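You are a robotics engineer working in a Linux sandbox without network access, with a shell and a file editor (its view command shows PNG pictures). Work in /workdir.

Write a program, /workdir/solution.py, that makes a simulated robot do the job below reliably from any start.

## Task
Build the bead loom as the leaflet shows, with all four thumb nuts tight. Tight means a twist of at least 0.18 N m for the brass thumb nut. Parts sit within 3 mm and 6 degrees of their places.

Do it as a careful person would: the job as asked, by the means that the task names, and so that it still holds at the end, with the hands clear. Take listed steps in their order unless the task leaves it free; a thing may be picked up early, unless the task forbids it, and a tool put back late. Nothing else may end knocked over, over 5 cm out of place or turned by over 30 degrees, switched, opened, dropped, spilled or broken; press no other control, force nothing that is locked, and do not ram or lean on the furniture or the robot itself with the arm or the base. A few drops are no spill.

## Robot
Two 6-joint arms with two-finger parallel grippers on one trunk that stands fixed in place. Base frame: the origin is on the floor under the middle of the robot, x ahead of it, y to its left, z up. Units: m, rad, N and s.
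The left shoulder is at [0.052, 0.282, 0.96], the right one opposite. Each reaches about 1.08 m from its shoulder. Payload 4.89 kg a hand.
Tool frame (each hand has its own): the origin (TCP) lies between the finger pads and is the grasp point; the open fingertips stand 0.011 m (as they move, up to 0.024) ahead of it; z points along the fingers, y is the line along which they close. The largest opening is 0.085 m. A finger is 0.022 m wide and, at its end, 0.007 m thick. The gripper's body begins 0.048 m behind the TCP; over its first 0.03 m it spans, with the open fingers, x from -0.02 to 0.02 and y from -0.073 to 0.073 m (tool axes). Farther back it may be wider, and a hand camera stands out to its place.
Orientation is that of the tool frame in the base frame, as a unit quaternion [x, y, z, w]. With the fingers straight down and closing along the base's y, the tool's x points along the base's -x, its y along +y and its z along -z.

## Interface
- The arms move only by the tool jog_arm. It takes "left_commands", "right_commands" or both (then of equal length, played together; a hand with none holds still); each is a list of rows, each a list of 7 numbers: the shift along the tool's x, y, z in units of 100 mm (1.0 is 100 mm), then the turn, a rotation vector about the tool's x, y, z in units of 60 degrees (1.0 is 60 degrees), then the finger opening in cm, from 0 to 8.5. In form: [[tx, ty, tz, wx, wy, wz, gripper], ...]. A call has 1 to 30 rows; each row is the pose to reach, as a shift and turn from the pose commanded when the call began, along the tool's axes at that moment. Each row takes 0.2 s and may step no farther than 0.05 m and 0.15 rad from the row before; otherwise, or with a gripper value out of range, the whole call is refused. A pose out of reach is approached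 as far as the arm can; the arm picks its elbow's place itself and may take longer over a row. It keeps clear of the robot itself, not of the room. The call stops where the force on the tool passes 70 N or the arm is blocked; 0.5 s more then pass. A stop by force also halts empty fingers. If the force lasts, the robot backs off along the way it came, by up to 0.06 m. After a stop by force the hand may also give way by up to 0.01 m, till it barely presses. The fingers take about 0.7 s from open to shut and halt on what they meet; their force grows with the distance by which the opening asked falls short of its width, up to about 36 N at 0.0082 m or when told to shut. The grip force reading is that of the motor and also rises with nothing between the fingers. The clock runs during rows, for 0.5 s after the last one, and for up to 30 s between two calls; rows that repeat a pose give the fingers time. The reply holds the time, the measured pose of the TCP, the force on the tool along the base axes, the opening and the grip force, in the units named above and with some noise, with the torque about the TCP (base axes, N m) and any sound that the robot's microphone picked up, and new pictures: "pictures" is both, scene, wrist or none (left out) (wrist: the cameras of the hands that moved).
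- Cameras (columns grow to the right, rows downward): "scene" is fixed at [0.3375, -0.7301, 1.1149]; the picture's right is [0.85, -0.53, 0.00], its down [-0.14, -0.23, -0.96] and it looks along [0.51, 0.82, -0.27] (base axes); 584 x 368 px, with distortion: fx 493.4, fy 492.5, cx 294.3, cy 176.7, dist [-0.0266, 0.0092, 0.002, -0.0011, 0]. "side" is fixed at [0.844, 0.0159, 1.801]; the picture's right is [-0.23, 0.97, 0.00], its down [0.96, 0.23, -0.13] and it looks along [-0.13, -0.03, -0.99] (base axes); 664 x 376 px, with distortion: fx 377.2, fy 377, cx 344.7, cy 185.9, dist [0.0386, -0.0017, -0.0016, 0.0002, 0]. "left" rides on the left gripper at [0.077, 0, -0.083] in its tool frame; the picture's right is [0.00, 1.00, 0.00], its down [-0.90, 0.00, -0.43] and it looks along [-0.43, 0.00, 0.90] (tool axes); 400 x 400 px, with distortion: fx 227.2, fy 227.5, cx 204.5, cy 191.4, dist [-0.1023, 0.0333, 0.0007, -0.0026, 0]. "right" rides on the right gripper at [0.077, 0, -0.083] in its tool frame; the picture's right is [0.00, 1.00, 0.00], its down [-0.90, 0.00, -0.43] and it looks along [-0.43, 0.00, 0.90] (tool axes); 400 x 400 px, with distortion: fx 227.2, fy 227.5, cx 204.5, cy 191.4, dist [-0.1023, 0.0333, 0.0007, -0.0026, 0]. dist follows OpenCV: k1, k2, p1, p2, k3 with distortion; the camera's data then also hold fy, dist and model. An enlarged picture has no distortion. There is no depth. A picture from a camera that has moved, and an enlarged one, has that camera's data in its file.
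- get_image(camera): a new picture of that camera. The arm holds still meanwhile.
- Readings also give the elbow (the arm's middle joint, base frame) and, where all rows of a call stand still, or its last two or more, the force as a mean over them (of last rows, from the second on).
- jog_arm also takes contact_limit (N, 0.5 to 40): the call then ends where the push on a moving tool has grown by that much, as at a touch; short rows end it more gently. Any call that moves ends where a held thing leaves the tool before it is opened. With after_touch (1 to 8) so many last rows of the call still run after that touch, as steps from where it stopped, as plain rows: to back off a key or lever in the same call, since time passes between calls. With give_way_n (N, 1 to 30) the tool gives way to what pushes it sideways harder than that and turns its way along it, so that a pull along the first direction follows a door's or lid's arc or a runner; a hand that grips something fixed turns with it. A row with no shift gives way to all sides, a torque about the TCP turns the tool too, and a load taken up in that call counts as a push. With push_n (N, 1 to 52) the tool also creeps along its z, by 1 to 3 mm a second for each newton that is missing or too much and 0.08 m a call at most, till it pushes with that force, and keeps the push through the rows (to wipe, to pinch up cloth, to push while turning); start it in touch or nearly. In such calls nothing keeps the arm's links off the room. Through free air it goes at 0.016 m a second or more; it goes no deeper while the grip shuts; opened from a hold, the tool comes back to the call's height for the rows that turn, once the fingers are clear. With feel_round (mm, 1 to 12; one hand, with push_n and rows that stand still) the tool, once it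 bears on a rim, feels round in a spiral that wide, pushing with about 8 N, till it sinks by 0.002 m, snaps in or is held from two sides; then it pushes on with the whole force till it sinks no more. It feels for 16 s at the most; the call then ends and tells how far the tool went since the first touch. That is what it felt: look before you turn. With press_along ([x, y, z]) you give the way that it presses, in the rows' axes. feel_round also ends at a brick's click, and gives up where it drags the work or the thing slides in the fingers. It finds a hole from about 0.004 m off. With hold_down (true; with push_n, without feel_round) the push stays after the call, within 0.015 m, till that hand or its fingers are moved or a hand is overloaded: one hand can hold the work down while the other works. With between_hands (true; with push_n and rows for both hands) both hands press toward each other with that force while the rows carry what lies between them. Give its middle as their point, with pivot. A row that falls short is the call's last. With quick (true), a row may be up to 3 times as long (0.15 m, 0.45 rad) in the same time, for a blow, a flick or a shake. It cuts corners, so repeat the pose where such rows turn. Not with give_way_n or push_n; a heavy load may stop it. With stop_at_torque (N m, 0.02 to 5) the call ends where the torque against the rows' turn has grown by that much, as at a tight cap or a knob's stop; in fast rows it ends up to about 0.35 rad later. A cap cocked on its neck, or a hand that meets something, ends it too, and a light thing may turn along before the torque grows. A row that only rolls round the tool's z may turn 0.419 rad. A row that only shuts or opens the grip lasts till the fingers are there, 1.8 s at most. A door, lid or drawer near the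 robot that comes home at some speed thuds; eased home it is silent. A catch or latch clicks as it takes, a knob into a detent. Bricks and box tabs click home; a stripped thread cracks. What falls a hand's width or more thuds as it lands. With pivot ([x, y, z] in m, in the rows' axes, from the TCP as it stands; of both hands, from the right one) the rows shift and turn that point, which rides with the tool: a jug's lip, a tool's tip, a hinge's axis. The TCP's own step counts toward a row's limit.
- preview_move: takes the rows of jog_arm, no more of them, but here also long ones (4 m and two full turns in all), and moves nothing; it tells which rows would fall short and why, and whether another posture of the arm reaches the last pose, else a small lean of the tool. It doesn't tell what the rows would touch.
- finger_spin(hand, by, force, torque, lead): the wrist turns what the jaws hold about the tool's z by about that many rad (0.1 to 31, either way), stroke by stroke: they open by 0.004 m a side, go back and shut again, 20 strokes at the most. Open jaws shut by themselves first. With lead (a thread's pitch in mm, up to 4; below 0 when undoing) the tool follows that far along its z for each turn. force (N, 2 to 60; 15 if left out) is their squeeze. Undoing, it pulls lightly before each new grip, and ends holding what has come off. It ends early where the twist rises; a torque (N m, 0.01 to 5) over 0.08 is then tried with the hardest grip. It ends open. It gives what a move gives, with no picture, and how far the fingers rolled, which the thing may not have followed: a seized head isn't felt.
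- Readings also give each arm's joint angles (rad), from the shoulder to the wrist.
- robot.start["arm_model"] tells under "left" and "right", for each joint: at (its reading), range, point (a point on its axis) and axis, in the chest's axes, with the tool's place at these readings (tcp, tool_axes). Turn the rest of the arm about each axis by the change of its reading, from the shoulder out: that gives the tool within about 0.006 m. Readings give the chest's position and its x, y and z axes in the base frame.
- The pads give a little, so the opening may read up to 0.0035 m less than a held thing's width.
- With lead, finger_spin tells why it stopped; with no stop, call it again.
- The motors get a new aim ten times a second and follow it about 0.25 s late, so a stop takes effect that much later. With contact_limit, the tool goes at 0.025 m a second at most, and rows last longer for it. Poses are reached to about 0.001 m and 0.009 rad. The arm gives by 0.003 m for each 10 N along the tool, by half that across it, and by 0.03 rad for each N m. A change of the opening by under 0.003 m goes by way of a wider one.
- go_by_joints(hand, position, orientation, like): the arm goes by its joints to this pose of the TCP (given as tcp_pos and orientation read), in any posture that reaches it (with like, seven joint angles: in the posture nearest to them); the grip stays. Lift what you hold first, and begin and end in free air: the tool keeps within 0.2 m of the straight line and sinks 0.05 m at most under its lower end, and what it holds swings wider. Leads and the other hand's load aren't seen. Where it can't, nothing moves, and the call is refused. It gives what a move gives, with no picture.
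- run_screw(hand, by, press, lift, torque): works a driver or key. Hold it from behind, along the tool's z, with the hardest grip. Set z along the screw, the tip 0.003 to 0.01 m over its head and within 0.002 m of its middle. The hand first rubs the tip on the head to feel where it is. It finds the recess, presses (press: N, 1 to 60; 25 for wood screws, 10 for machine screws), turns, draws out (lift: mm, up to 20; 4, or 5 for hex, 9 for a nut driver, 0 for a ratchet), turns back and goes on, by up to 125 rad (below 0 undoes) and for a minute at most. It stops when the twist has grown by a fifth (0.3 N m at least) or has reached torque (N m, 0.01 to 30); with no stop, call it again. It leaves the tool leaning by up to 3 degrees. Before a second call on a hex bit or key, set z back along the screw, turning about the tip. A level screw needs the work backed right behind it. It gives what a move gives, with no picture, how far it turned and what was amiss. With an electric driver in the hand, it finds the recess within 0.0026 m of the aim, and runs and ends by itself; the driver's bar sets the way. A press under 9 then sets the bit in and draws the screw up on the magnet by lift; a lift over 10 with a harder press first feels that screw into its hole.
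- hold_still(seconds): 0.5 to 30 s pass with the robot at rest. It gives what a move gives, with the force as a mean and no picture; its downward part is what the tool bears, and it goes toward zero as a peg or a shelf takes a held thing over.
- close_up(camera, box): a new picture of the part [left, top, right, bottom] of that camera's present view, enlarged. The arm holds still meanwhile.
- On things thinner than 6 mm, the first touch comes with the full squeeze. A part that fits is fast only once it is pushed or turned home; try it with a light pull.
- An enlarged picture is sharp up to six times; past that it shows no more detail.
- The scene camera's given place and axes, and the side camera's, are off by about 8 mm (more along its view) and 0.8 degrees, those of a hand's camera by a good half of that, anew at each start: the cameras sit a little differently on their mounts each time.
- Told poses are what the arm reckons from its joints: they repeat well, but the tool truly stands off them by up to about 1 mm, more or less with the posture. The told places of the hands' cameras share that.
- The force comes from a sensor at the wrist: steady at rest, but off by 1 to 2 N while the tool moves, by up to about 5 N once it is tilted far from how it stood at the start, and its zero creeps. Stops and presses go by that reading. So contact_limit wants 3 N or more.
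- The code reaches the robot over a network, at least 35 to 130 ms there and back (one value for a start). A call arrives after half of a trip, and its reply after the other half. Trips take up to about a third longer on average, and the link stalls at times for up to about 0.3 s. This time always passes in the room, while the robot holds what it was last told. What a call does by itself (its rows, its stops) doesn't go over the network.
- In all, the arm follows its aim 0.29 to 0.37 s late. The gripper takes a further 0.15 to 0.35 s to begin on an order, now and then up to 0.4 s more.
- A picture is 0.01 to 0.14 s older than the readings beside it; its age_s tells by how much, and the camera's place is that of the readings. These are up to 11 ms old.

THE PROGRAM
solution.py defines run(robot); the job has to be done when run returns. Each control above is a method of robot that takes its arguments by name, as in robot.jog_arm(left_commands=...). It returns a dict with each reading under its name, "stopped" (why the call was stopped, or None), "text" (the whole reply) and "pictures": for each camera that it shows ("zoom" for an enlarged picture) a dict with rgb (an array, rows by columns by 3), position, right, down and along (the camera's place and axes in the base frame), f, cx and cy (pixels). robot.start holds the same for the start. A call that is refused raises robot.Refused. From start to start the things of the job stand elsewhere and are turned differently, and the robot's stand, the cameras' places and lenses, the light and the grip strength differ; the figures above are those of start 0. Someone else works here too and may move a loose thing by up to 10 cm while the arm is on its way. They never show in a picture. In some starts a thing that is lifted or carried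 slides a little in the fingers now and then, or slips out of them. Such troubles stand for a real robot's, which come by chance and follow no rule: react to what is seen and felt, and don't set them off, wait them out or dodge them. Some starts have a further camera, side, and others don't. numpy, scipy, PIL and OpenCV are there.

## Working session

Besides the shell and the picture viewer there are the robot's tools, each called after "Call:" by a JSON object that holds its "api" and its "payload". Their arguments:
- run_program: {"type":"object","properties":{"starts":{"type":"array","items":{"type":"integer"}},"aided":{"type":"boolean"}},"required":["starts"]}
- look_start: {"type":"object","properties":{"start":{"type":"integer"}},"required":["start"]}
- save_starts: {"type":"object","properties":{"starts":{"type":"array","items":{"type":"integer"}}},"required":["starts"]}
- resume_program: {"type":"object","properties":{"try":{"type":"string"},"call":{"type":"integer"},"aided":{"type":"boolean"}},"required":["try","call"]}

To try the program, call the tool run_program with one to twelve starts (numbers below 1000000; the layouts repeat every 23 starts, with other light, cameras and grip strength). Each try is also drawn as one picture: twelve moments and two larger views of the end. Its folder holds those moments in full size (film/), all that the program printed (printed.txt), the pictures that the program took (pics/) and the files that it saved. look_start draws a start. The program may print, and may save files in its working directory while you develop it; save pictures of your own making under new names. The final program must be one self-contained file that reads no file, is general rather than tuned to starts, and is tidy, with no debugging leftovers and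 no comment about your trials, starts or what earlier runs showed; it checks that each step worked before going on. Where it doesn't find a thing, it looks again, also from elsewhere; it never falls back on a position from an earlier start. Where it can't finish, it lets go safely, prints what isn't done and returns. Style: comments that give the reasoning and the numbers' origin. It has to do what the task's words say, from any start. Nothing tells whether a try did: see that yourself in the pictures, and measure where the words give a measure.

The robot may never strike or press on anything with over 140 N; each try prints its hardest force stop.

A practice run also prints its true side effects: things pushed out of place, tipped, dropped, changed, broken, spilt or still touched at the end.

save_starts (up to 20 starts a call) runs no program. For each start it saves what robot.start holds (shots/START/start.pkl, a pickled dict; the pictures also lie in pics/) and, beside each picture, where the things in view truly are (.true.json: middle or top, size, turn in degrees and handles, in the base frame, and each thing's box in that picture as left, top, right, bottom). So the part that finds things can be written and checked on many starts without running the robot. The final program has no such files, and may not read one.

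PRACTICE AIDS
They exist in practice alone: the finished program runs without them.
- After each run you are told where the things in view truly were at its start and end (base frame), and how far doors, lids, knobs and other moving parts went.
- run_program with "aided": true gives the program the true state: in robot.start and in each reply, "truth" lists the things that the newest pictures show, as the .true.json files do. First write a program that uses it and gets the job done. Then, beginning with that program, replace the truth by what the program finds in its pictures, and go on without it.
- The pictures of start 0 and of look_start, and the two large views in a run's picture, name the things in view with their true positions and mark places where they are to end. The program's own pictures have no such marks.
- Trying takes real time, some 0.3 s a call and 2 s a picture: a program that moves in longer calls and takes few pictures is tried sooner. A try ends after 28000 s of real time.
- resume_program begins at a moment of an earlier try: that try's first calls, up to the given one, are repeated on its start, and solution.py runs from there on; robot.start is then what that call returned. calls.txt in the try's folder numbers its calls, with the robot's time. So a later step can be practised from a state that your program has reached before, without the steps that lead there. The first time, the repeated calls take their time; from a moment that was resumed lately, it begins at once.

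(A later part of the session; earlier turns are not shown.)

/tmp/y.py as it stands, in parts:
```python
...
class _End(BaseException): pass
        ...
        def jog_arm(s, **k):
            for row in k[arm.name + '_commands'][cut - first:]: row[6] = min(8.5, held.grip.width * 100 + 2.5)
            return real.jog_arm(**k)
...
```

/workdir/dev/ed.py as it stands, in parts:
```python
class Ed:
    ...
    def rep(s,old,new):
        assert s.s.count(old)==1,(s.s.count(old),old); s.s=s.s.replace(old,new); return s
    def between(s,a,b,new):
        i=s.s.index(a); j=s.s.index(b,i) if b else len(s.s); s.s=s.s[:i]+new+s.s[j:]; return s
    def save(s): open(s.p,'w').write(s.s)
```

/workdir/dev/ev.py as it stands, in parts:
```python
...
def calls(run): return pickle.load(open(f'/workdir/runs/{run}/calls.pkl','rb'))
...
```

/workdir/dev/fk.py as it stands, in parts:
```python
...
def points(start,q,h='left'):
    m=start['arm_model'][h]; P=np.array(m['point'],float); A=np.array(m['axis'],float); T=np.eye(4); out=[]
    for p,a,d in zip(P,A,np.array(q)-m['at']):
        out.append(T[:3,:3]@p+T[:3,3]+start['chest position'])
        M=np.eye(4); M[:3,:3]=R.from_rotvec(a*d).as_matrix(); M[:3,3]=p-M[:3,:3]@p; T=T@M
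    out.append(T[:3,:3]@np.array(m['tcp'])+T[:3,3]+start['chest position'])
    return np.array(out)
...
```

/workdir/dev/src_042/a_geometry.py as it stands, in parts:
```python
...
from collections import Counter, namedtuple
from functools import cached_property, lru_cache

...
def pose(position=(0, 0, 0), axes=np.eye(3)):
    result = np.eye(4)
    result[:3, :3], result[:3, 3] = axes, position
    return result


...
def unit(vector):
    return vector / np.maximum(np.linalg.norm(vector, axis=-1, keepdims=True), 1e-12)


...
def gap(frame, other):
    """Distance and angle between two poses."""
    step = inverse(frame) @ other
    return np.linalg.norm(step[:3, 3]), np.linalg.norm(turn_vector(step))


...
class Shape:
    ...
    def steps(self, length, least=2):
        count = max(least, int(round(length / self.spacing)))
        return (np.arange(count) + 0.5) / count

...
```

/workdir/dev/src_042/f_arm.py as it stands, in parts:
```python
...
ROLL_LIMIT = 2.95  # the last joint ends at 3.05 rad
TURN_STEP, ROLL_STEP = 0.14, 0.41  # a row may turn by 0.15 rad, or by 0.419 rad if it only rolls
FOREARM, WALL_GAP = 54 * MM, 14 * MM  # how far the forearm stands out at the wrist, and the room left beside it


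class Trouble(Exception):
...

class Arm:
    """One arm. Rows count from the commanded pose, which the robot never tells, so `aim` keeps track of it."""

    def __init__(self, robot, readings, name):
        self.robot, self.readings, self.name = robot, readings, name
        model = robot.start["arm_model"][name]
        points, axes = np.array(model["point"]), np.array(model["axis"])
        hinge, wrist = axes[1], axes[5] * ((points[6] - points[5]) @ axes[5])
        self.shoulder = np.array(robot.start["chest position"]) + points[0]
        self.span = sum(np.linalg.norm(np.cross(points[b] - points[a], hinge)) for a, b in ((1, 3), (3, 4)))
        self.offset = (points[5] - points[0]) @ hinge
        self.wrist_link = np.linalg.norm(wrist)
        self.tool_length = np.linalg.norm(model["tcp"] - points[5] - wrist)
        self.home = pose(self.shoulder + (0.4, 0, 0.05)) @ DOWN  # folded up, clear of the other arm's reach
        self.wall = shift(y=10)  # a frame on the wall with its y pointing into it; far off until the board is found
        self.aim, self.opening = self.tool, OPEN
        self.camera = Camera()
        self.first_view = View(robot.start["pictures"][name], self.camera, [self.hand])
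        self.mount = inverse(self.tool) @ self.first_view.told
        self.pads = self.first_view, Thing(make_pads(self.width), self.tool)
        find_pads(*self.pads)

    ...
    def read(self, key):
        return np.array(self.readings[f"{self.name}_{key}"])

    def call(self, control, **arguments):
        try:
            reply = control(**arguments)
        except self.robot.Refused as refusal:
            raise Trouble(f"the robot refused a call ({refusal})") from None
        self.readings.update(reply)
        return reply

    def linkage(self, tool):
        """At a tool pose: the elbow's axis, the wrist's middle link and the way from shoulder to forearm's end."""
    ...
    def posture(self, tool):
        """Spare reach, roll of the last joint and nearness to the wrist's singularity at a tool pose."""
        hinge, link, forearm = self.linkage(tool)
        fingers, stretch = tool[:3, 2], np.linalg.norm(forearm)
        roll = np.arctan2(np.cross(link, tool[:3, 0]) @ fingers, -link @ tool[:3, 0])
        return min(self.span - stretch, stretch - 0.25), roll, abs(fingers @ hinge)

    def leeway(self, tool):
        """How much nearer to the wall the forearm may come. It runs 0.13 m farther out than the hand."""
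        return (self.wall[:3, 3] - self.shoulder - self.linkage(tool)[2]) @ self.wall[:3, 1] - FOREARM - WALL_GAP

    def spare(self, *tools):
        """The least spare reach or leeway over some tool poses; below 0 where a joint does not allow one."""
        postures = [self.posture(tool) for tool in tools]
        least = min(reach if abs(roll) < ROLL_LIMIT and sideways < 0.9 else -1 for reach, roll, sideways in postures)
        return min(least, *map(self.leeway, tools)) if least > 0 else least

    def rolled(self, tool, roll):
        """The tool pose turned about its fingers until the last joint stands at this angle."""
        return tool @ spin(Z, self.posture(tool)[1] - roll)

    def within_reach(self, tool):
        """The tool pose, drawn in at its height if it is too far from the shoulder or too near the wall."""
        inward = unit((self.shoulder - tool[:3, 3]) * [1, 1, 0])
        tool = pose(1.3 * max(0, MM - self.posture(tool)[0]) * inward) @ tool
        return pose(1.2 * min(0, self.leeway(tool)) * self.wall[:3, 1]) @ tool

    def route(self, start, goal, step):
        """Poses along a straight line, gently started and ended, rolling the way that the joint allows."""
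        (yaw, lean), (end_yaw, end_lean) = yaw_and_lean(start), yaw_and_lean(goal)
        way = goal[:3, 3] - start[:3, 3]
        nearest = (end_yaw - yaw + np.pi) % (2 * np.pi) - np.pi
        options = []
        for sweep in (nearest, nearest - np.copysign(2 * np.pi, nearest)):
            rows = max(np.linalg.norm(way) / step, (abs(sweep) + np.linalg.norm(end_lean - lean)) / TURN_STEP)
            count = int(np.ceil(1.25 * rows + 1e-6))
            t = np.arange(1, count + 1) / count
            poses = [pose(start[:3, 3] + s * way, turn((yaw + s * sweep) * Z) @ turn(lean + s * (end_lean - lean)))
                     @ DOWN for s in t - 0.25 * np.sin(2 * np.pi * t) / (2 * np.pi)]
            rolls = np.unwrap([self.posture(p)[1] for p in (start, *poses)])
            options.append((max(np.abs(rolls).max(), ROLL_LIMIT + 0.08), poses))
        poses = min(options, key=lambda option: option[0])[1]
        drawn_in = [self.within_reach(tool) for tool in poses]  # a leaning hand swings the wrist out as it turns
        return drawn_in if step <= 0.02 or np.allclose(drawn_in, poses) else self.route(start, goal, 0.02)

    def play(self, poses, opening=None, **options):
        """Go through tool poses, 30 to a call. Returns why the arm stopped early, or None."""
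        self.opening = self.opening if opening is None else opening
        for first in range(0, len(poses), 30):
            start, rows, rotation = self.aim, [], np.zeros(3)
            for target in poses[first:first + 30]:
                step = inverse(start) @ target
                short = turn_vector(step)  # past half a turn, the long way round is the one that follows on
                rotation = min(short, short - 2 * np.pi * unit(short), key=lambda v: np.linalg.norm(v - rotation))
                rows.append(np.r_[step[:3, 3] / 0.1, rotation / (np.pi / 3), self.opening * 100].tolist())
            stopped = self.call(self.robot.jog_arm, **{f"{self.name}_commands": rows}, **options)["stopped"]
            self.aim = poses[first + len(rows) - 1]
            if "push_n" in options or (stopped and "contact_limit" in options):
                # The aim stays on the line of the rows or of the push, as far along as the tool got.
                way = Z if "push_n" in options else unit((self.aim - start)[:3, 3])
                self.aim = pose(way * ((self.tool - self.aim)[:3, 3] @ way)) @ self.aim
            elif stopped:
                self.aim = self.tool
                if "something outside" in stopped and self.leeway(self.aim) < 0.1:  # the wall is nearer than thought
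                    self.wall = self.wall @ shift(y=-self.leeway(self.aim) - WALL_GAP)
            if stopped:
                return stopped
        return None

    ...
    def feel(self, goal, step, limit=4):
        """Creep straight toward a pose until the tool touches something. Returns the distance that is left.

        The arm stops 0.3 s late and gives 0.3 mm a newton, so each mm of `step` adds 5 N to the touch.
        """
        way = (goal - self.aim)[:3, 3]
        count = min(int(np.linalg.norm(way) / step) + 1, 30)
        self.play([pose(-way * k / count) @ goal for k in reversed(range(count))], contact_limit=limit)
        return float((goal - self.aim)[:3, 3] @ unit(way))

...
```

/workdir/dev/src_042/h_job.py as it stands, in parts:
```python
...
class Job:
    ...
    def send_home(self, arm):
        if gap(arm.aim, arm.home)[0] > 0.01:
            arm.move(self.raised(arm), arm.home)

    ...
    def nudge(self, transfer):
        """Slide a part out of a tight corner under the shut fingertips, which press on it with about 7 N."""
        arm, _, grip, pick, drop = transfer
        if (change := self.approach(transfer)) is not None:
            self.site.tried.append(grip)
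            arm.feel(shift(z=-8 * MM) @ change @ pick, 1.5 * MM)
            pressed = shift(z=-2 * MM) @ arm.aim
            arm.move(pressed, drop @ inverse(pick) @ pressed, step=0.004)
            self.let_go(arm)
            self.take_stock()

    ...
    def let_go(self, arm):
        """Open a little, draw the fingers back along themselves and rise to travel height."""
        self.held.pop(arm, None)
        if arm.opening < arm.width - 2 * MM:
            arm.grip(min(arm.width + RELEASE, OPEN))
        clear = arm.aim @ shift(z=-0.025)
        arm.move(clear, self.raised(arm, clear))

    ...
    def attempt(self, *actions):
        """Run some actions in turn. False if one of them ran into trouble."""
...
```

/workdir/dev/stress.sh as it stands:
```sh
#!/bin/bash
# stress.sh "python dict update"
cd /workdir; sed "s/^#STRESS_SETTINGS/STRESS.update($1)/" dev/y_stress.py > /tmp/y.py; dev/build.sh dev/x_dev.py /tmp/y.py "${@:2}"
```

View /workdir/runs/042_start932/film.png

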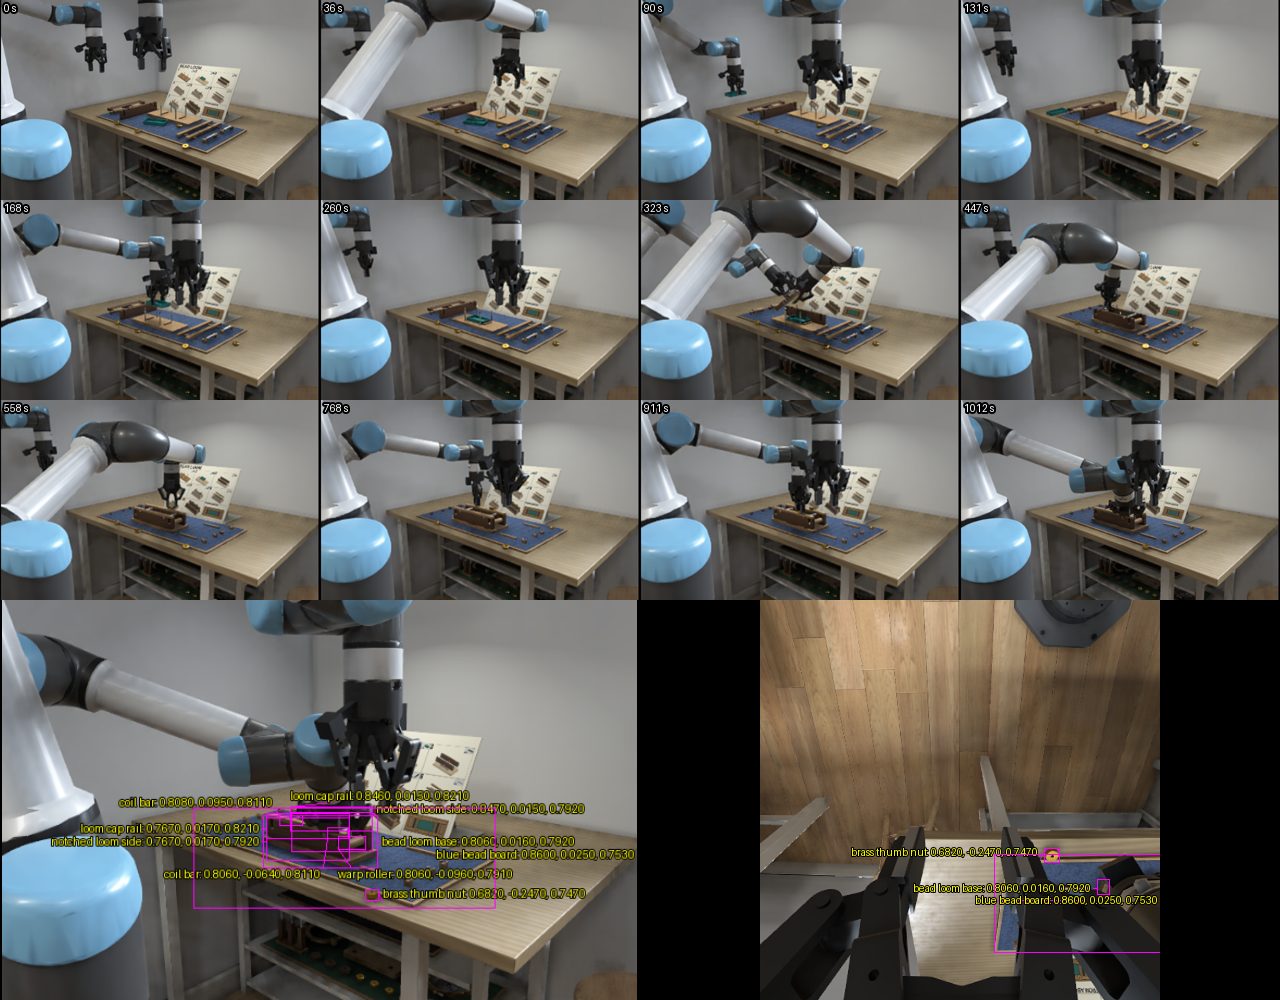

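View /workdir/runs/042_start939/film.png

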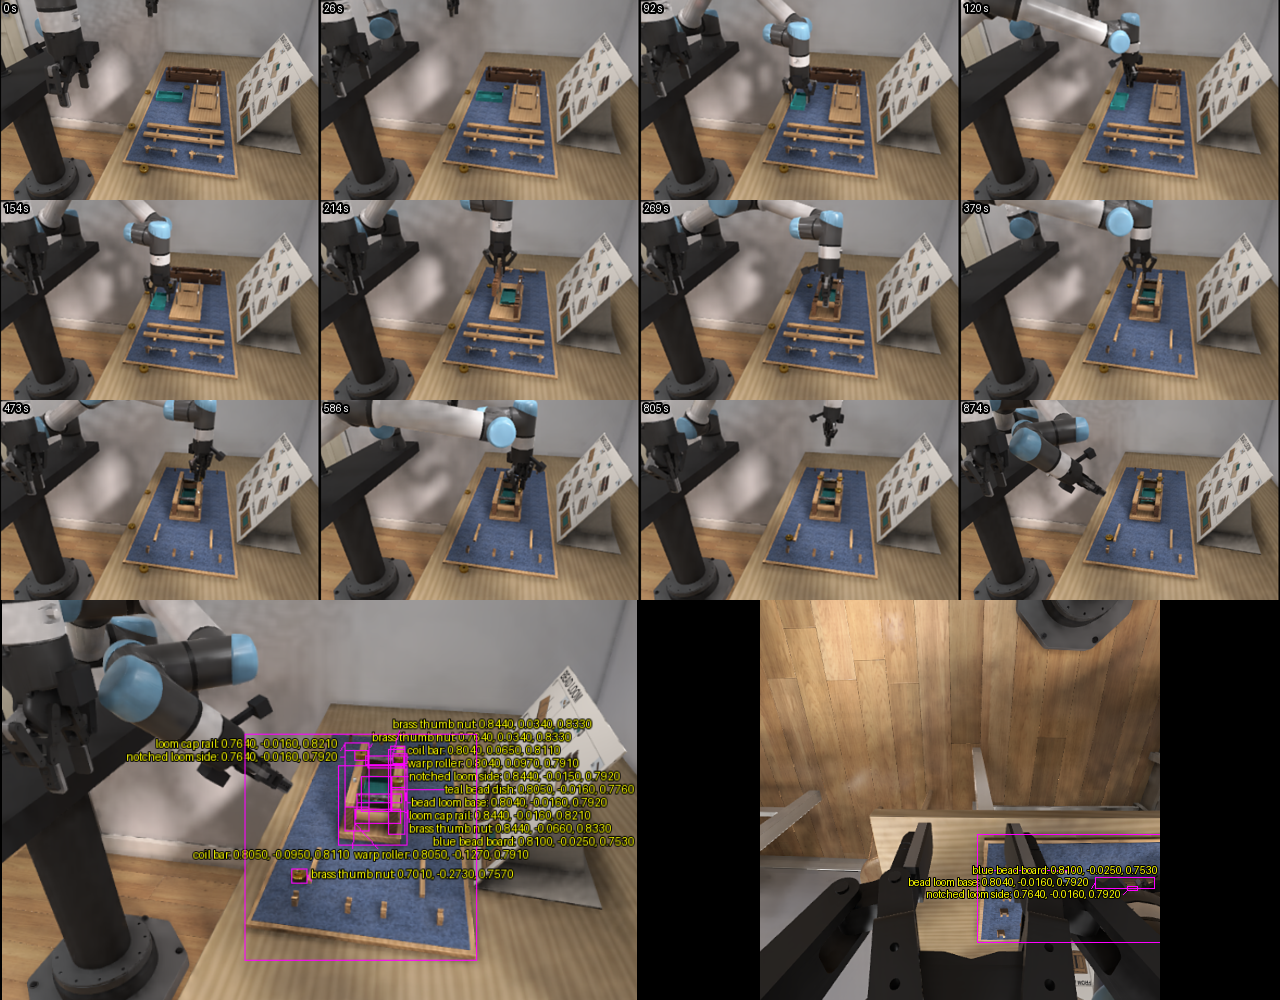

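```bash
cd /workdir; cat dev/resume.py; echo ------; cat dev/snap.py; echo -----; cat dev/replay.py; echo ----; cat dev/x_test1.py | head -30; cat runs/042_start939/pics/444_zoom.json | head -c 900; ls runs/042_start939/pics | wc -l
```

```text
# resume.py RUN SNAPINDEX ["stress settings"]: builds a solution that goes on from a snapshot of a stress run; prints the call number
import sys,pickle,base64,zlib,subprocess
run,k=sys.argv[1],int(sys.argv[2])
C=pickle.load(open(f'/workdir/runs/{run}/calls.pkl','rb'))
s=C[0][1]['snaps'][k]; start=C[0][1].get('origin',C[0][2]); readings={}
for m,a,r in C[:s['call']+1]:
    if not isinstance(r,str): readings.update({a:b for a,b in r.items() if a not in('pictures','truth','text')})
start=dict(start,pictures={h:start['pictures'][h] for h in('left','right')})
blob=base64.b64encode(zlib.compress(pickle.dumps((start,readings,s,C[0][1].get('offset',0))))).decode()
open('/tmp/z.py','w').write('''

import base64, zlib
_ORIGIN, _READ, _SNAP, _OFF = pickle.loads(zlib.decompress(base64.b64decode("%s")))
_init = Job.__init__
def _resume_init(self, robot):
    start = dict(_ORIGIN, pictures={k: dict(p, rgb=cv2.imdecode(np.frombuffer(p['rgb'], np.uint8), 1)) for k, p in _ORIGIN['pictures'].items()})
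    robot.start = start
    robot.calls[0][1].update(origin=_ORIGIN, offset=_OFF + _SNAP['call'])
    robot.calls[0][2].update({k: v for k, v in _READ.items() if k not in robot.calls[0][2]})
    _init(self, robot)
    self.arms[0].readings.update(_READ)
    for arm, a in zip(self.arms, _SNAP['arms']):
        arm.aim, arm.opening, arm.camera.frame, arm.camera.felt = a['aim'], a['opening'], a['cam'], a['felt']
    self.site = Site(Bench(_SNAP['bench']), self.arms)
    self.site.base, self.site.filled, self.tight, self.surveys = Thing(BASE, _SNAP['base']), _SNAP['filled'], _SNAP['tight'], _SNAP['surveys']
Job.__init__ = _resume_init
''' % blob)
subprocess.run(['/workdir/dev/stress.sh',sys.argv[3] if len(sys.argv)>3 else 'p=0','/tmp/z.py'])
print('snaps',len(C[0][1]['snaps']),'call',C[0][1].get('offset',0)+s['call'],'(own %d)'%s['call'],'filled',s['filled'])
------
# helpers for the surveys of stress runs
from common import *
import ev
from cases import unpack
def stocks(run):
    """(snapshot, picture call numbers, truth) for each take_stock([]) of a run"""
    C=ev.calls(run); out=[]
    snaps=C[0][1].get('snaps',[])
    for k,s in enumerate(snaps):
        end=snaps[k+1]['call'] if k+1<len(snaps) else len(C)-1
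        pics=[]; seen={}
        for n in range(s['call']+1,end+1):
            m,a,r=C[n]
            if isinstance(r,str): continue
            if m=='get_image':
                last=[q for mm,aa,q in C[:n] if not isinstance(q,str) and a['camera']+'_tcp_pos' in q][-1]
                if last[a['camera']+'_tcp_pos'][2]<0.88: break
                pics.append(n)
                for t in r.get('truth') or []: seen[t['name'],tuple(t['centre'])]=t
            elif m=='close_up' or 'contact_limit' in a: break
        out.append(dict(s,run=run,pics=pics,truth=list(seen.values()),k=k))
    return out
def views_of(s,pics=None):
    C=ev.calls(s['run']); cams={}
    for name,a in zip(('left','right'),s['arms']):
        cams[name]=Camera(); cams[name].frame,cams[name].felt=a['cam'].copy(),a['felt']
    V=[]
    for n in pics or s['pics']:
        v=ev._vw(s['run'],n); name=C[n][1]['camera']; v.camera=cams[name]
        last=[q for mm,aa,q in C[:n] if not isinstance(q,str) and name+'_tcp_pos' in q][-1]
        v.hands=[Thing(make_hand(round(last[name+'_grip_width']*1000)),pose(last[name+'_tcp_pos'],Rotation.from_quat(last[name+'_orientation']).as_matrix()))]
        V.append(v)
    return V
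-----
# replays a recorded try through the present sources: python3 replay.py RUN [hook code]
from common import *
exec(compile(open('/workdir/dev/x_dev.py').read(),'x_dev.py','exec'))
def unpack(r):
    r=dict(r)
    if r.get('pictures'): r['pictures']={k:dict(p,rgb=cv2.imdecode(np.frombuffer(p['rgb'],np.uint8),1)) for k,p in r['pictures'].items()}
    return r
class End(BaseException): pass
class Replay:
    class Refused(Exception): pass
    def __init__(s,run,stop=None):
        s.calls=pickle.load(open(glob.glob(f'/workdir/runs/{run}*/calls.pkl')[0],'rb')); s.start=unpack(s.calls[0][2]); s.n=0; s.stop=stop or len(s.calls)-1
    def __getattr__(s,name):
        def g(**k):
            s.n+=1
            if s.n>s.stop: raise End('end of record')
            m,a,r=s.calls[s.n]
            if m!=name or sorted(a)!=sorted(k): raise End(f'diverged at {s.n}: {m} {sorted(a)} vs {name} {sorted(k)}')
            if isinstance(r,str): raise s.Refused(r)
            return unpack(r)
        return g
if __name__=='__main__':
    _STATE['log']='/tmp/replay.txt'; run(Replay(sys.argv[1],int(sys.argv[2]) if len(sys.argv)>2 else None))
----
def run(robot):
    np.set_printoptions(precision=4,suppress=True)
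    readings=dict(robot.start)
    L,R=arms=[Arm(robot,readings,h) for h in('left','right')]
    for a in arms: a.move(a.home)
    a=L; a.move(a.rolled(a.aim,2.85)); print('roll',a.read('joint angles')[-1])
    for e in (0.001,0.003):
        start=a.aim; axis=pose(start[:3,3]+[e,0,0])
        ps=[shift(z=-0.002*t)@axis@spin(Z,-5.7*t)@inverse(axis)@start for t in np.arange(1,15)/14]
        try: print(e,a.play(ps,stop_at_torque=0.12),a.read('joint angles')[-1],readings['t']); a.play(ps[-2::-1]+[start]); print(a.read('joint angles')[-1],readings['t'],gap(a.aim,a.tool))
        except Trouble as t: print(e,t)
    a.move(a.home)
    site=Site(Bench(pose([0.81,0.025,0.85])),arms); site.base=Thing(BASE,site.bench.frame@spin(Z,np.pi/2))
    for roll in(1,-1):
        part=Thing(SIDE,site.bench.frame@shift(0,0.4,-0.002)@spin(X,roll*np.pi/2)); site.loose=[part]
        g,t=site.plan_hand_over(part)
        print(g.arm.name,g.drop[:3,3],t.pick[:3,3],g.arm.posture(g.drop),t.arm.posture(t.pick),Thing(make_hand(50),g.drop).room([Thing(make_hand(40),t.pick)],0.1))
        try:
            g.arm.move(g.drop,opening=0.05); t.arm.move(t.pick@shift(z=-0.12),t.pick@shift(z=-0.045),opening=0.04)
            print(t.arm.feel(t.pick,0.004),readings['stopped'],gap(t.arm.tool,t.pick),gap(g.arm.tool,g.drop),t.arm.read('contact_force'))
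            robot.get_image(camera='scene'); t.arm.look(); g.arm.look()
            g.arm.move(g.aim if 0 else g.arm.aim@shift(z=-0.08),g.arm.home); t.arm.move(t.arm.home)
        except Trouble as e: print(e,readings['text'][:600])
{"position": [0.6267, -0.2817, 0.8891], "right": [-0.1158, 0.9933, 0.0032], "down": [0.897, 0.1032, 0.4297], "along": [0.4265, 0.0527, -0.9029], "f": 762.3, "cx": 185.2, "cy": 130.8, "age_s": 0.036}168
```

```bash
cd /workdir; cat > solution.py <<'E'
def run(robot):
    print(robot.start["text"][:1500])
    for rows in ([[0,0,-0.25,0,0,0,4.2]], [[0,0,0.1,0,0,0,4.2]]):
        print(robot.preview_move(left_commands=rows)["text"][:700])
    r = robot.jog_arm(left_commands=[[0,0,-0.25,0,0,0,4.2]])
    print(r["stopped"], r["text"][:700])
E
python3 - <<'E'
import cv2,numpy as np,json
a=[cv2.imread(f) for f in ('runs/042_start939/pics/444_zoom.png','runs/042_start932/pics/485_zoom.png','runs/042_start932/film/11_1012s.png')]
h=400
cv2.imwrite('dev/v.png',np.hstack([cv2.resize(i,(int(i.shape[1]*h/i.shape[0]),h)) for i in a]))
print(open('runs/042_start932/pics/485_zoom.json').read())
E
ls runs/042_start932/pics | grep png | tail -22 | tr '\n' ' '
```

```text
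{"position": [0.7263, -0.2376, 0.9014], "right": [-0.1394, 0.99, -0.0197], "down": [0.9092, 0.12, -0.3988], "along": [-0.3925, -0.0735, -0.9169], "f": 734.0, "cx": 212.5, "cy": 96.7, "age_s": 0.046}
342_left.png 344_left.png 346_left.png 348_left.png 350_left.png 353_right.png 355_right.png 357_right.png 359_right.png 362_right.png 365_zoom.png 371_left.png 372_zoom.png 404_left.png 412_zoom.png 415_zoom.png 425_zoom.png 427_zoom.png 434_left.png 435_zoom.png 477_left.png 485_zoom.png 
```

View /workdir/dev/v.png

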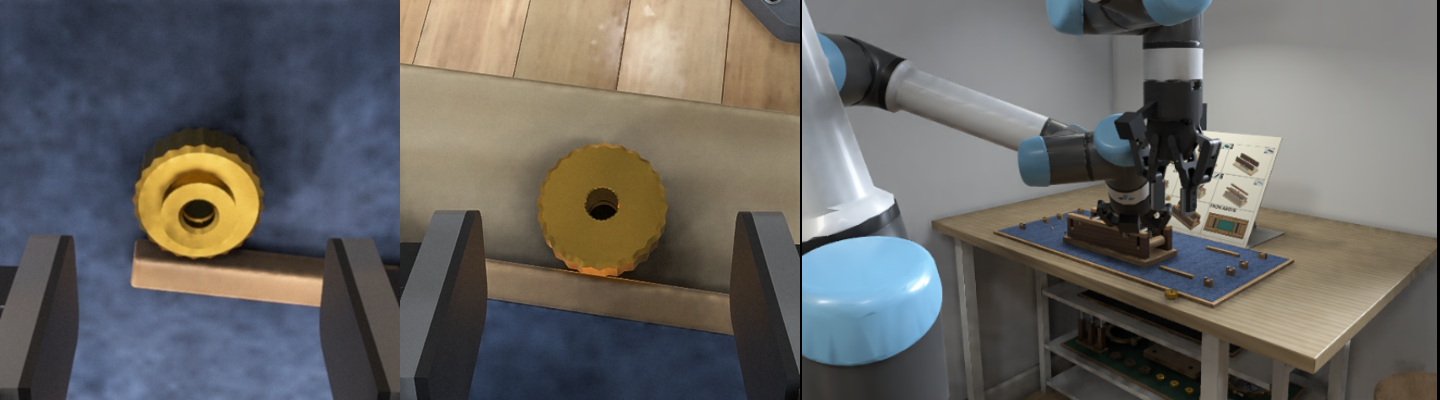

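Call:
{"api": "resume_program", "payload": {"try": "042_start939", "call": 398}}

```text
start 939: the program ran to its end; ended at 854 s after 3 calls; force stops 0; side effects: none; picture: runs/043_start939/film.png
truly, at the start (base frame, m): bead loom base middle [0.875, -0.025, 0.792], turned -90.0 degrees; teal bead dish middle [0.725, -0.003, 0.759], turned -178.0 degrees; notched loom side middle [0.81, 0.165, 0.775], turned 0.0 degrees; loom cap rail middle [0.81, -0.215, 0.762], turned 0.0 degrees; warp roller middle [0.885, 0.284, 0.766], turned -90.0 degrees; coil bar middle [0.885, -0.331, 0.766], turned -90.0 degrees; notched loom side middle [0.81, 0.22, 0.775], turned 0.0 degrees; loom cap rail middle [0.81, -0.265, 0.762], turned 0.0 degrees; warp roller middle [0.75, 0.284, 0.766], turned -90.0 degrees; coil bar middle [0.75, -0.331, 0.766], turned -90.0 degrees; brass thumb nut middle [0.62, 0.037, 0.747], turned -107.0 degrees; brass thumb nut middle [0.623, -0.216, 0.747], turned -45.0 degrees; brass thumb nut middle [0.715, -0.399, 0.747], turned 140.0 degrees; brass thumb nut middle [0.789, 0.092, 0.757], turned -73.0 degrees; blue bead board middle [0.81, -0.025, 0.753], turned -90.0 degrees
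truly, at the end (base frame, m): bead loom base middle [0.804, -0.016, 0.792], turned -90.0 degrees; teal bead dish middle [0.805, -0.016, 0.776], turned 91.0 degrees; notched loom side middle [0.764, -0.016, 0.792], turned -90.0 degrees; loom cap rail middle [0.764, -0.016, 0.821], turned 90.0 degrees; warp roller middle [0.804, 0.097, 0.791], turned -90.0 degrees; coil bar middle [0.804, 0.065, 0.811], turned -90.0 degrees; notched loom side middle [0.844, -0.015, 0.792], turned -90.0 degrees; loom cap rail middle [0.844, -0.016, 0.821], turned 91.0 degrees; warp roller middle [0.805, -0.127, 0.791], turned -90.0 degrees; coil bar middle [0.805, -0.095, 0.811], turned -90.0 degrees; brass thumb nut middle [0.764, 0.034, 0.833], turned 24.0 degrees; brass thumb nut middle [0.844, -0.066, 0.833], turned 104.0 degrees; brass thumb nut middle [0.701, -0.273, 0.757], turned 108.0 degrees; brass thumb nut middle [0.844, 0.034, 0.833], turned -59.0 degrees; blue bead board middle [0.81, -0.025, 0.753], turned -90.0 degrees
t: 853.2
left_tcp_pos: [0.6413, -0.1907, 0.8889]
left_orientation: [0.845, 0.37, 0.354, -0.158]
left_contact_force: [2.2, -0.1, -0.8]
left_torque: [0.05, 0.21, 0.13]
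left_grip_width: 0.042
left_grip_force: 0.1
left_joint angles: [0.855, 1.103, 0.0, 0.675, 1.662, 2.36, -1.412]
left_elbow: [0.304, 0.129, 1.1511]
left hand out of reach, approached as far as the arm can: row 28 (row 28: the arm would meet the other arm; short by 0.014 m and 0.052 rad)
right_tcp_pos: [0.459, -0.4191, 1.0096]
right_orientation: [0.001, 1.0, -0.001, 0.002]
right_contact_force: [-0.4, 0.3, 1.4]
right_torque: [-0.03, -0.06, -0.02]
right_grip_width: 0.0424
right_grip_force: 0.0
right_joint angles: [-0.34, -0.23, 0.0, 2.119, 1.892, 1.571, -0.339]
right_elbow: [-0.029, -0.381, 1.374]
left joints allow a turn about the tool's z of: [1.571, -4.363]
chest position: [0.0, 0.0002, 0.96]
chest axes: [[1.0, -0.0001, 0.0], [0.0001, 1.0, 0.0], [0.0, 0.0, 1.0]]
left hand would fall short: row 1 (row 1: the arm would meet the other arm; short by 0.025 m and 0.0 rad; no clear posture reaches the last pose from here; it does with the tool turned by [-0.122, -0.14, -0.192] rad about the base axes)
every row is in reach
None t: 854.2
left_tcp_pos: [0.6414, -0.1908, 0.889]
left_orientation: [0.845, 0.37, 0.353, -0.157]
left_contact_force: [1.9, -0.4, -0.6]
left_torque: [0.07, 0.19, 0.12]
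left_grip_width: 0.042
left_grip_force: 0.0
left_joint angles: [0.855, 1.103, 0.0, 0.677, 1.663, 2.36, -1.412]
left_elbow: [0.304, 0.129, 1.152]
left hand out of reach, approached as far as the arm can: row 1 (row 1: the arm would meet the other arm; short by 0.025 m and 0.0 rad)
right_tcp_pos: [0.4591, -0.419, 1.0096]
right_orientation: [0.001, 1.0, -0.001, 0.002]
right_contact_force: [-0.2, 0.5, 1.3]
right_torque: [-0.06, -0.03, -0.02]
right_grip_width: 0.0424
right_grip_force: 0.0
right_joint angles: [-0.34, -0.23, 0.0, 2.119,
```

```bash
cd /workdir; cp dev/solution_042.py solution.py; cd dev; cat > t27.py <<'E'
import pickle,glob,re,numpy as np
from fk import points
rows=[]
n_short=0
for f in sorted(glob.glob('/workdir/runs/0*/calls.pkl')):
    try: c=pickle.load(open(f,'rb'))
    except Exception: continue
    st=c[0][1].get('origin',c[0][2]); t=None; best=(9,)
    for i,(m,k,r) in enumerate(c):
        if not isinstance(r,dict): continue
        tx=r.get('text') or ''
        for l in tx.split('\n'):
            if not re.match(r'^(t|left_|right_|chest|left joints|right joints)',l) and ('reach' in l or 'short' in l):
                n=len(k.get('left_commands') or k.get('right_commands') or [])
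                print(f.split('/')[-2],i,'rows',n,'dt %.1f'%(r['t']-t),r['stopped'],l[:170])
        t=r.get('t',t)
        if 'left_joint angles' in r and 'arm_model' in st:
            P={h:points(st,r[h+'_joint angles'],h) for h in('left','right')}
            for a,b in(('left','right'),('right','left')):
                if abs(P[b][-1][0]-0.459)<0.01 and abs(P[b][-1][2]-1.01)<0.01:
                    d=np.linalg.norm(P[a][4:,:2]-P[b][-1][:2],axis=1)
                    best=min(best,(d.min(),a,i,int(d.argmin())+4))
    rows.append((best,f.split('/')[-2]))
for b in sorted(rows)[:12]: print(b)
st=pickle.load(open('/workdir/shots/19/start.pkl','rb'))
np.set_printoptions(precision=3,suppress=True)
L=points(st,[0.855, 1.103, 0.0, 0.675, 1.662, 2.36, -1.412],'left'); R=points(st,[-0.34, -0.23, 0.0, 2.119, 1.892, 1.571, -0.339],'right')
print(np.hstack([L,R]),np.linalg.norm(L[4:,:2]-R[-1,:2],axis=1))
E
timeout 200 python3 t27.py | tail -50
```

```text
024_start14 140 rows 30 dt 5.6 None right hand out of reach, approached as far as the arm can: row 22 (row 22: joint 3 at its end (1 is at the shoulder); short by 0.002 m and 0.087 rad)
024_start14 141 rows 8 dt 1.1 None right hand out of reach, approached as far as the arm can: row 2 (row 2: joint 3 at its end (1 is at the shoulder); short by 0.003 m and 0.07 rad)
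024_start14 142 rows 2 dt 1.0 None right hand out of reach, approached as far as the arm can: row 1 (row 1: joint 3 at its end (1 is at the shoulder); short by 0.023 m and 0.0 rad)
024_start14 143 rows 2 dt 0.9 None right hand out of reach, approached as far as the arm can: row 1 (row 1: joint 3 at its end (1 is at the shoulder); short by 0.023 m and 0.0 rad)
024_start14 144 rows 2 dt 1.0 None right hand out of reach, approached as far as the arm can: row 1 (row 1: joint 3 at its end (1 is at the shoulder); short by 0.023 m and 0.0 rad)
024_start14 145 rows 2 dt 0.9 None right hand out of reach, approached as far as the arm can: row 1 (row 1: joint 3 at its end (1 is at the shoulder); short by 0.023 m and 0.0 rad)
024_start14 146 rows 2 dt 1.1 None right hand out of reach, approached as far as the arm can: row 1 (row 1: joint 3 at its end (1 is at the shoulder); short by 0.023 m and 0.0 rad)
024_start14 147 rows 2 dt 1.0 None right hand out of reach, approached as far as the arm can: row 1 (row 1: joint 3 at its end (1 is at the shoulder); short by 0.023 m and 0.0 rad)
024_start14 148 rows 2 dt 0.9 None right hand out of reach, approached as far as the arm can: row 1 (row 1: joint 3 at its end (1 is at the shoulder); short by 0.023 m and 0.0 rad)
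024_start14 149 rows 2 dt 1.0 None right hand out of reach, approached as far as the arm can: row 1 (row 1: joint 3 at its end (1 is at the shoulder); short by 0.023 m and 0.0 rad)
((np.float64(0.2977703338406286), 'left', 518, 5), '023_start18')
((np.float64(0.30557490955162336), 'left', 288, 6), '018_start4')
((np.float64(0.31168429622488086), 'right', 305, 5), '023_start15')
((np.float64(0.31818055722437605), 'right', 318, 6), '034_start52')
((np.float64(0.3192667274217838), 'right', 38, 5), '026_start15')
((np.float64(0.3257632669709939), 'right', 32, 5), '028_start15')
((np.float64(0.3266366045704344), 'right', 269, 6), '029_start60')
((np.float64(0.32817959240483596), 'left', 323, 5), '041_start239')
((np.float64(0.3377282723946617), 'right', 420, 5), '034_start58')
((np.float64(0.34043506932550044), 'left', 124, 5), '034_start59')
((np.float64(0.34410187066828984), 'left', 310, 6), '018_start0')
((np.float64(0.34424147147762957), 'left', 184, 6), '041_start252')
[[ 0.06   0.42   0.96   0.06  -0.42   0.96 ]
 [-0.044  0.33   0.96   0.106 -0.29   0.96 ]
 [-0.044  0.33   0.96   0.106 -0.29   0.96 ]
 [ 0.304  0.129  1.151 -0.029 -0.381  1.374]
 [ 0.555 -0.16   1.071  0.322 -0.505  1.251]
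 [ 0.459 -0.244  1.071  0.364 -0.385  1.251]
 [ 0.573 -0.266  0.989  0.459 -0.419  1.151]
 [ 0.641 -0.191  0.89   0.459 -0.419  1.009]] [0.276 0.176 0.191 0.292]
```

```bash
cd /workdir/dev; cat > /tmp/e.py <<'E'
from ed import Ed
e=Ed('f_arm.py')
e.rep('''and the room left beside it
''','''and the room left beside it
BERTH = 0.26  # from the wrist's joints to the other hand; the robot itself lets them come no nearer than 0.18 m
''')
e.rep('''class Arm:
''','''def straight(start, goal, count):
    """Poses with the goal's orientation that cover the way from the start in equal steps."""
    return [pose((start - goal)[:3, 3] * k / count) @ goal for k in reversed(range(count))]


class Arm:
''')
e.rep('''folded up, clear of the other arm's reach''','''folded up, out of the other arm's way''')
e.between('''    def spare(self, *tools):''','''    def rolled(''','''    def from_other_hand(self, tool):
        """The level way from the other hand, which waits at its home, to the nearer of the wrist's last joints."""
        wrist = tool[:3, 3] - self.tool_length * tool[:3, 2]
        joints = np.array([wrist, wrist - self.wrist_link * self.linkage(tool)[1]])
        return min((joints - self.home[:3, 3] * [1, -1, 1]) * [1, 1, 0], key=np.linalg.norm)

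    def spare(self, *tools):
        """The least spare reach or room over some tool poses; below 0 where a joint does not allow one."""
        postures = [self.posture(tool) for tool in tools]
        least = min(reach if abs(roll) < ROLL_LIMIT and sideways < 0.9 else -1 for reach, roll, sideways in postures)
        for tool in tools if least > 0 else ():
            least = min(least, self.leeway(tool), np.linalg.norm(self.from_other_hand(tool)) - BERTH)
        return least

''')
e.rep('''        """The tool pose, drawn in at its height if it is too far from the shoulder or too near the wall."""
''','''        """The tool pose, shifted at its height if it is too near the other hand, too far out or too near the wall."""
        way = self.from_other_hand(tool)
        tool = pose(max(0, BERTH - np.linalg.norm(way)) * unit(way)) @ tool
''')
e.between('''        poses = min(options, key=lambda option: option[0])[1]''','''    def play(''','''        poses = [start]
        # A leaning hand swings the wrist out as it turns, so the poses between need room too.
        for tool in map(self.within_reach, min(options, key=lambda option: option[0])[1]):
            poses += straight(poses[-1], tool, int(gap(poses[-1], tool)[0] / LINE_STEP) + 1)
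        return poses[1:]

''')
e.rep('''TURN_STEP, ROLL_STEP = 0.14, 0.41  # a row may turn by 0.15 rad, or by 0.419 rad if it only rolls''',
 '''LINE_STEP, TURN_STEP, ROLL_STEP = 0.048, 0.14, 0.41  # a row may go 0.05 m and 0.15 rad, or roll by 0.419 rad''')
e.rep('''            stopped = self.call(self.robot.jog_arm, **{f"{self.name}_commands": rows}, **options)["stopped"]
''','''            reply = self.call(self.robot.jog_arm, **{f"{self.name}_commands": rows}, **options)
            # A row that falls short ends the call too, but only the text tells of it.
            stopped = reply["stopped"] or next((line for line in reply["text"].splitlines() if "short by" in line), None)
''')
e.rep('''        self.play([pose(-way * k / count) @ goal for k in reversed(range(count))], contact_limit=limit)''',
'''        self.play(straight(self.aim, goal, count), contact_limit=limit)''')
e.save()
Ed('h_job.py').rep('''                self.let_go(arm)
            self.send_home(arm)''','''                self.attempt(partial(self.let_go, arm))  # a hand that cannot draw back goes straight up instead
            self.send_home(arm)''').save()
Ed('a_geometry.py').rep('cached_property, lru_cache','cached_property, lru_cache, partial').save()
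E
cat ed.py; python3 /tmp/e.py 2>&1 || (cp /tmp/e.py ./e_tmp.py && python3 e_tmp.py; rm e_tmp.py); diff -r src_042 ../src; awk 'length>120{print FILENAME": "FNR}' ../src/*.py
```

```text
class Ed:
    def __init__(s,p): s.p='/workdir/src/'+p; s.s=open(s.p).read()
    def rep(s,old,new):
        assert s.s.count(old)==1,(s.s.count(old),old); s.s=s.s.replace(old,new); return s
    def between(s,a,b,new):
        i=s.s.index(a); j=s.s.index(b,i) if b else len(s.s); s.s=s.s[:i]+new+s.s[j:]; return s
    def save(s): open(s.p,'w').write(s.s)
Traceback (most recent call last):
  File "/tmp/e.py", line 1, in <module>
    from ed import Ed
ModuleNotFoundError: No module named 'ed'
diff -r src_042/a_geometry.py ../src/a_geometry.py
13c13
< from functools import cached_property, lru_cache
---
> from functools import cached_property, lru_cache, partial
diff -r src_042/f_arm.py ../src/f_arm.py
7c7
< TURN_STEP, ROLL_STEP = 0.14, 0.41  # a row may turn by 0.15 rad, or by 0.419 rad if it only rolls
---
> LINE_STEP, TURN_STEP, ROLL_STEP = 0.048, 0.14, 0.41  # a row may go 0.05 m and 0.15 rad, or roll by 0.419 rad
8a9
> BERTH = 0.26  # from the wrist's joints to the other hand; the robot itself lets them come no nearer than 0.18 m
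21a23,27
> def straight(start, goal, count):
>     """Poses with the goal's orientation that cover the way from the start in equal steps."""
>     return [pose((start - goal)[:3, 3] * k / count) @ goal for k in reversed(range(count))]
> 
> 
35c41
<         self.home = pose(self.shoulder + (0.4, 0, 0.05)) @ DOWN  # folded up, clear of the other arm's reach
---
>         self.home = pose(self.shoulder + (0.4, 0, 0.05)) @ DOWN  # folded up, out of the other arm's way
86a93,98
>     def from_other_hand(self, tool):
>         """The level way from the other hand, which waits at its home, to the nearer of the wrist's last joints."""
>         wrist = tool[:3, 3] - self.tool_length * tool[:3, 2]
>         joints = np.array([wrist, wrist - self.wrist_link * self.linkage(tool)[1]])
>         return min((joints - self.home[:3, 3] * [1, -1, 1]) * [1, 1, 0], key=np.linalg.norm)
> 
88c100
<         """The least spare reach or leeway over some tool poses; below 0 where a joint does not allow one."""
---
>         """The least spare reach or room over some tool poses; below 0 where a joint does not allow one."""
91c103,105
<         return min(least, *map(self.leeway, tools)) if least > 0 else least
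---
>         for tool in tools if least > 0 else ():
>             least = min(least, self.leeway(tool), np.linalg.norm(self.from_other_hand(tool)) - BERTH)
>         return least
98c112,114
<         """The tool pose, drawn in at its height if it is too far from the shoulder or too near the wall."""
---
>         """The tool pose, shifted at its height if it is too near the other hand, too far out or too near the wall."""
>         way = self.from_other_hand(tool)
>         tool = pose(max(0, BERTH - np.linalg.norm(way)) * unit(way)) @ tool
117,119c133,137
<         poses = min(options, key=lambda option: option[0])[1]
<         drawn_in = [self.within_reach(tool) for tool in poses]  # a leaning hand swings the wrist out as it turns
<         return drawn_in if step <= 0.02 or np.allclose(drawn_in, poses) else self.route(start, goal, 0.02)
---
>         poses = [start]
>         # A leaning hand swings the wrist out as it turns, so the poses between need room too.
>         for tool in map(self.within_reach, min(options, key=lambda option: option[0])[1]):
>             poses += straight(poses[-1], tool, int(gap(poses[-1], tool)[0] / LINE_STEP) + 1)
>         return poses[1:]
131c149,151
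<             stopped = self.call(self.robot.jog_arm, **{f"{self.name}_commands": rows}, **options)["stopped"]
---
>             reply = self.call(self.robot.jog_arm, **{f"{self.name}_commands": rows}, **options)
>             # A row that falls short ends the call too, but only the text tells of it.
>             stopped = reply["stopped"] or next((line for line in reply["text"].splitlines() if "short by" in line), None)
175c195
<         self.play([pose(-way * k / count) @ goal for k in reversed(range(count))], contact_limit=limit)
---
>         self.play(straight(self.aim, goal, count), contact_limit=limit)
diff -r src_042/h_job.py ../src/h_job.py
534c534
<                 self.let_go(arm)
---
>                 self.attempt(partial(self.let_go, arm))  # a hand that cannot draw back goes straight up instead
../src/f_arm.py: 151
```

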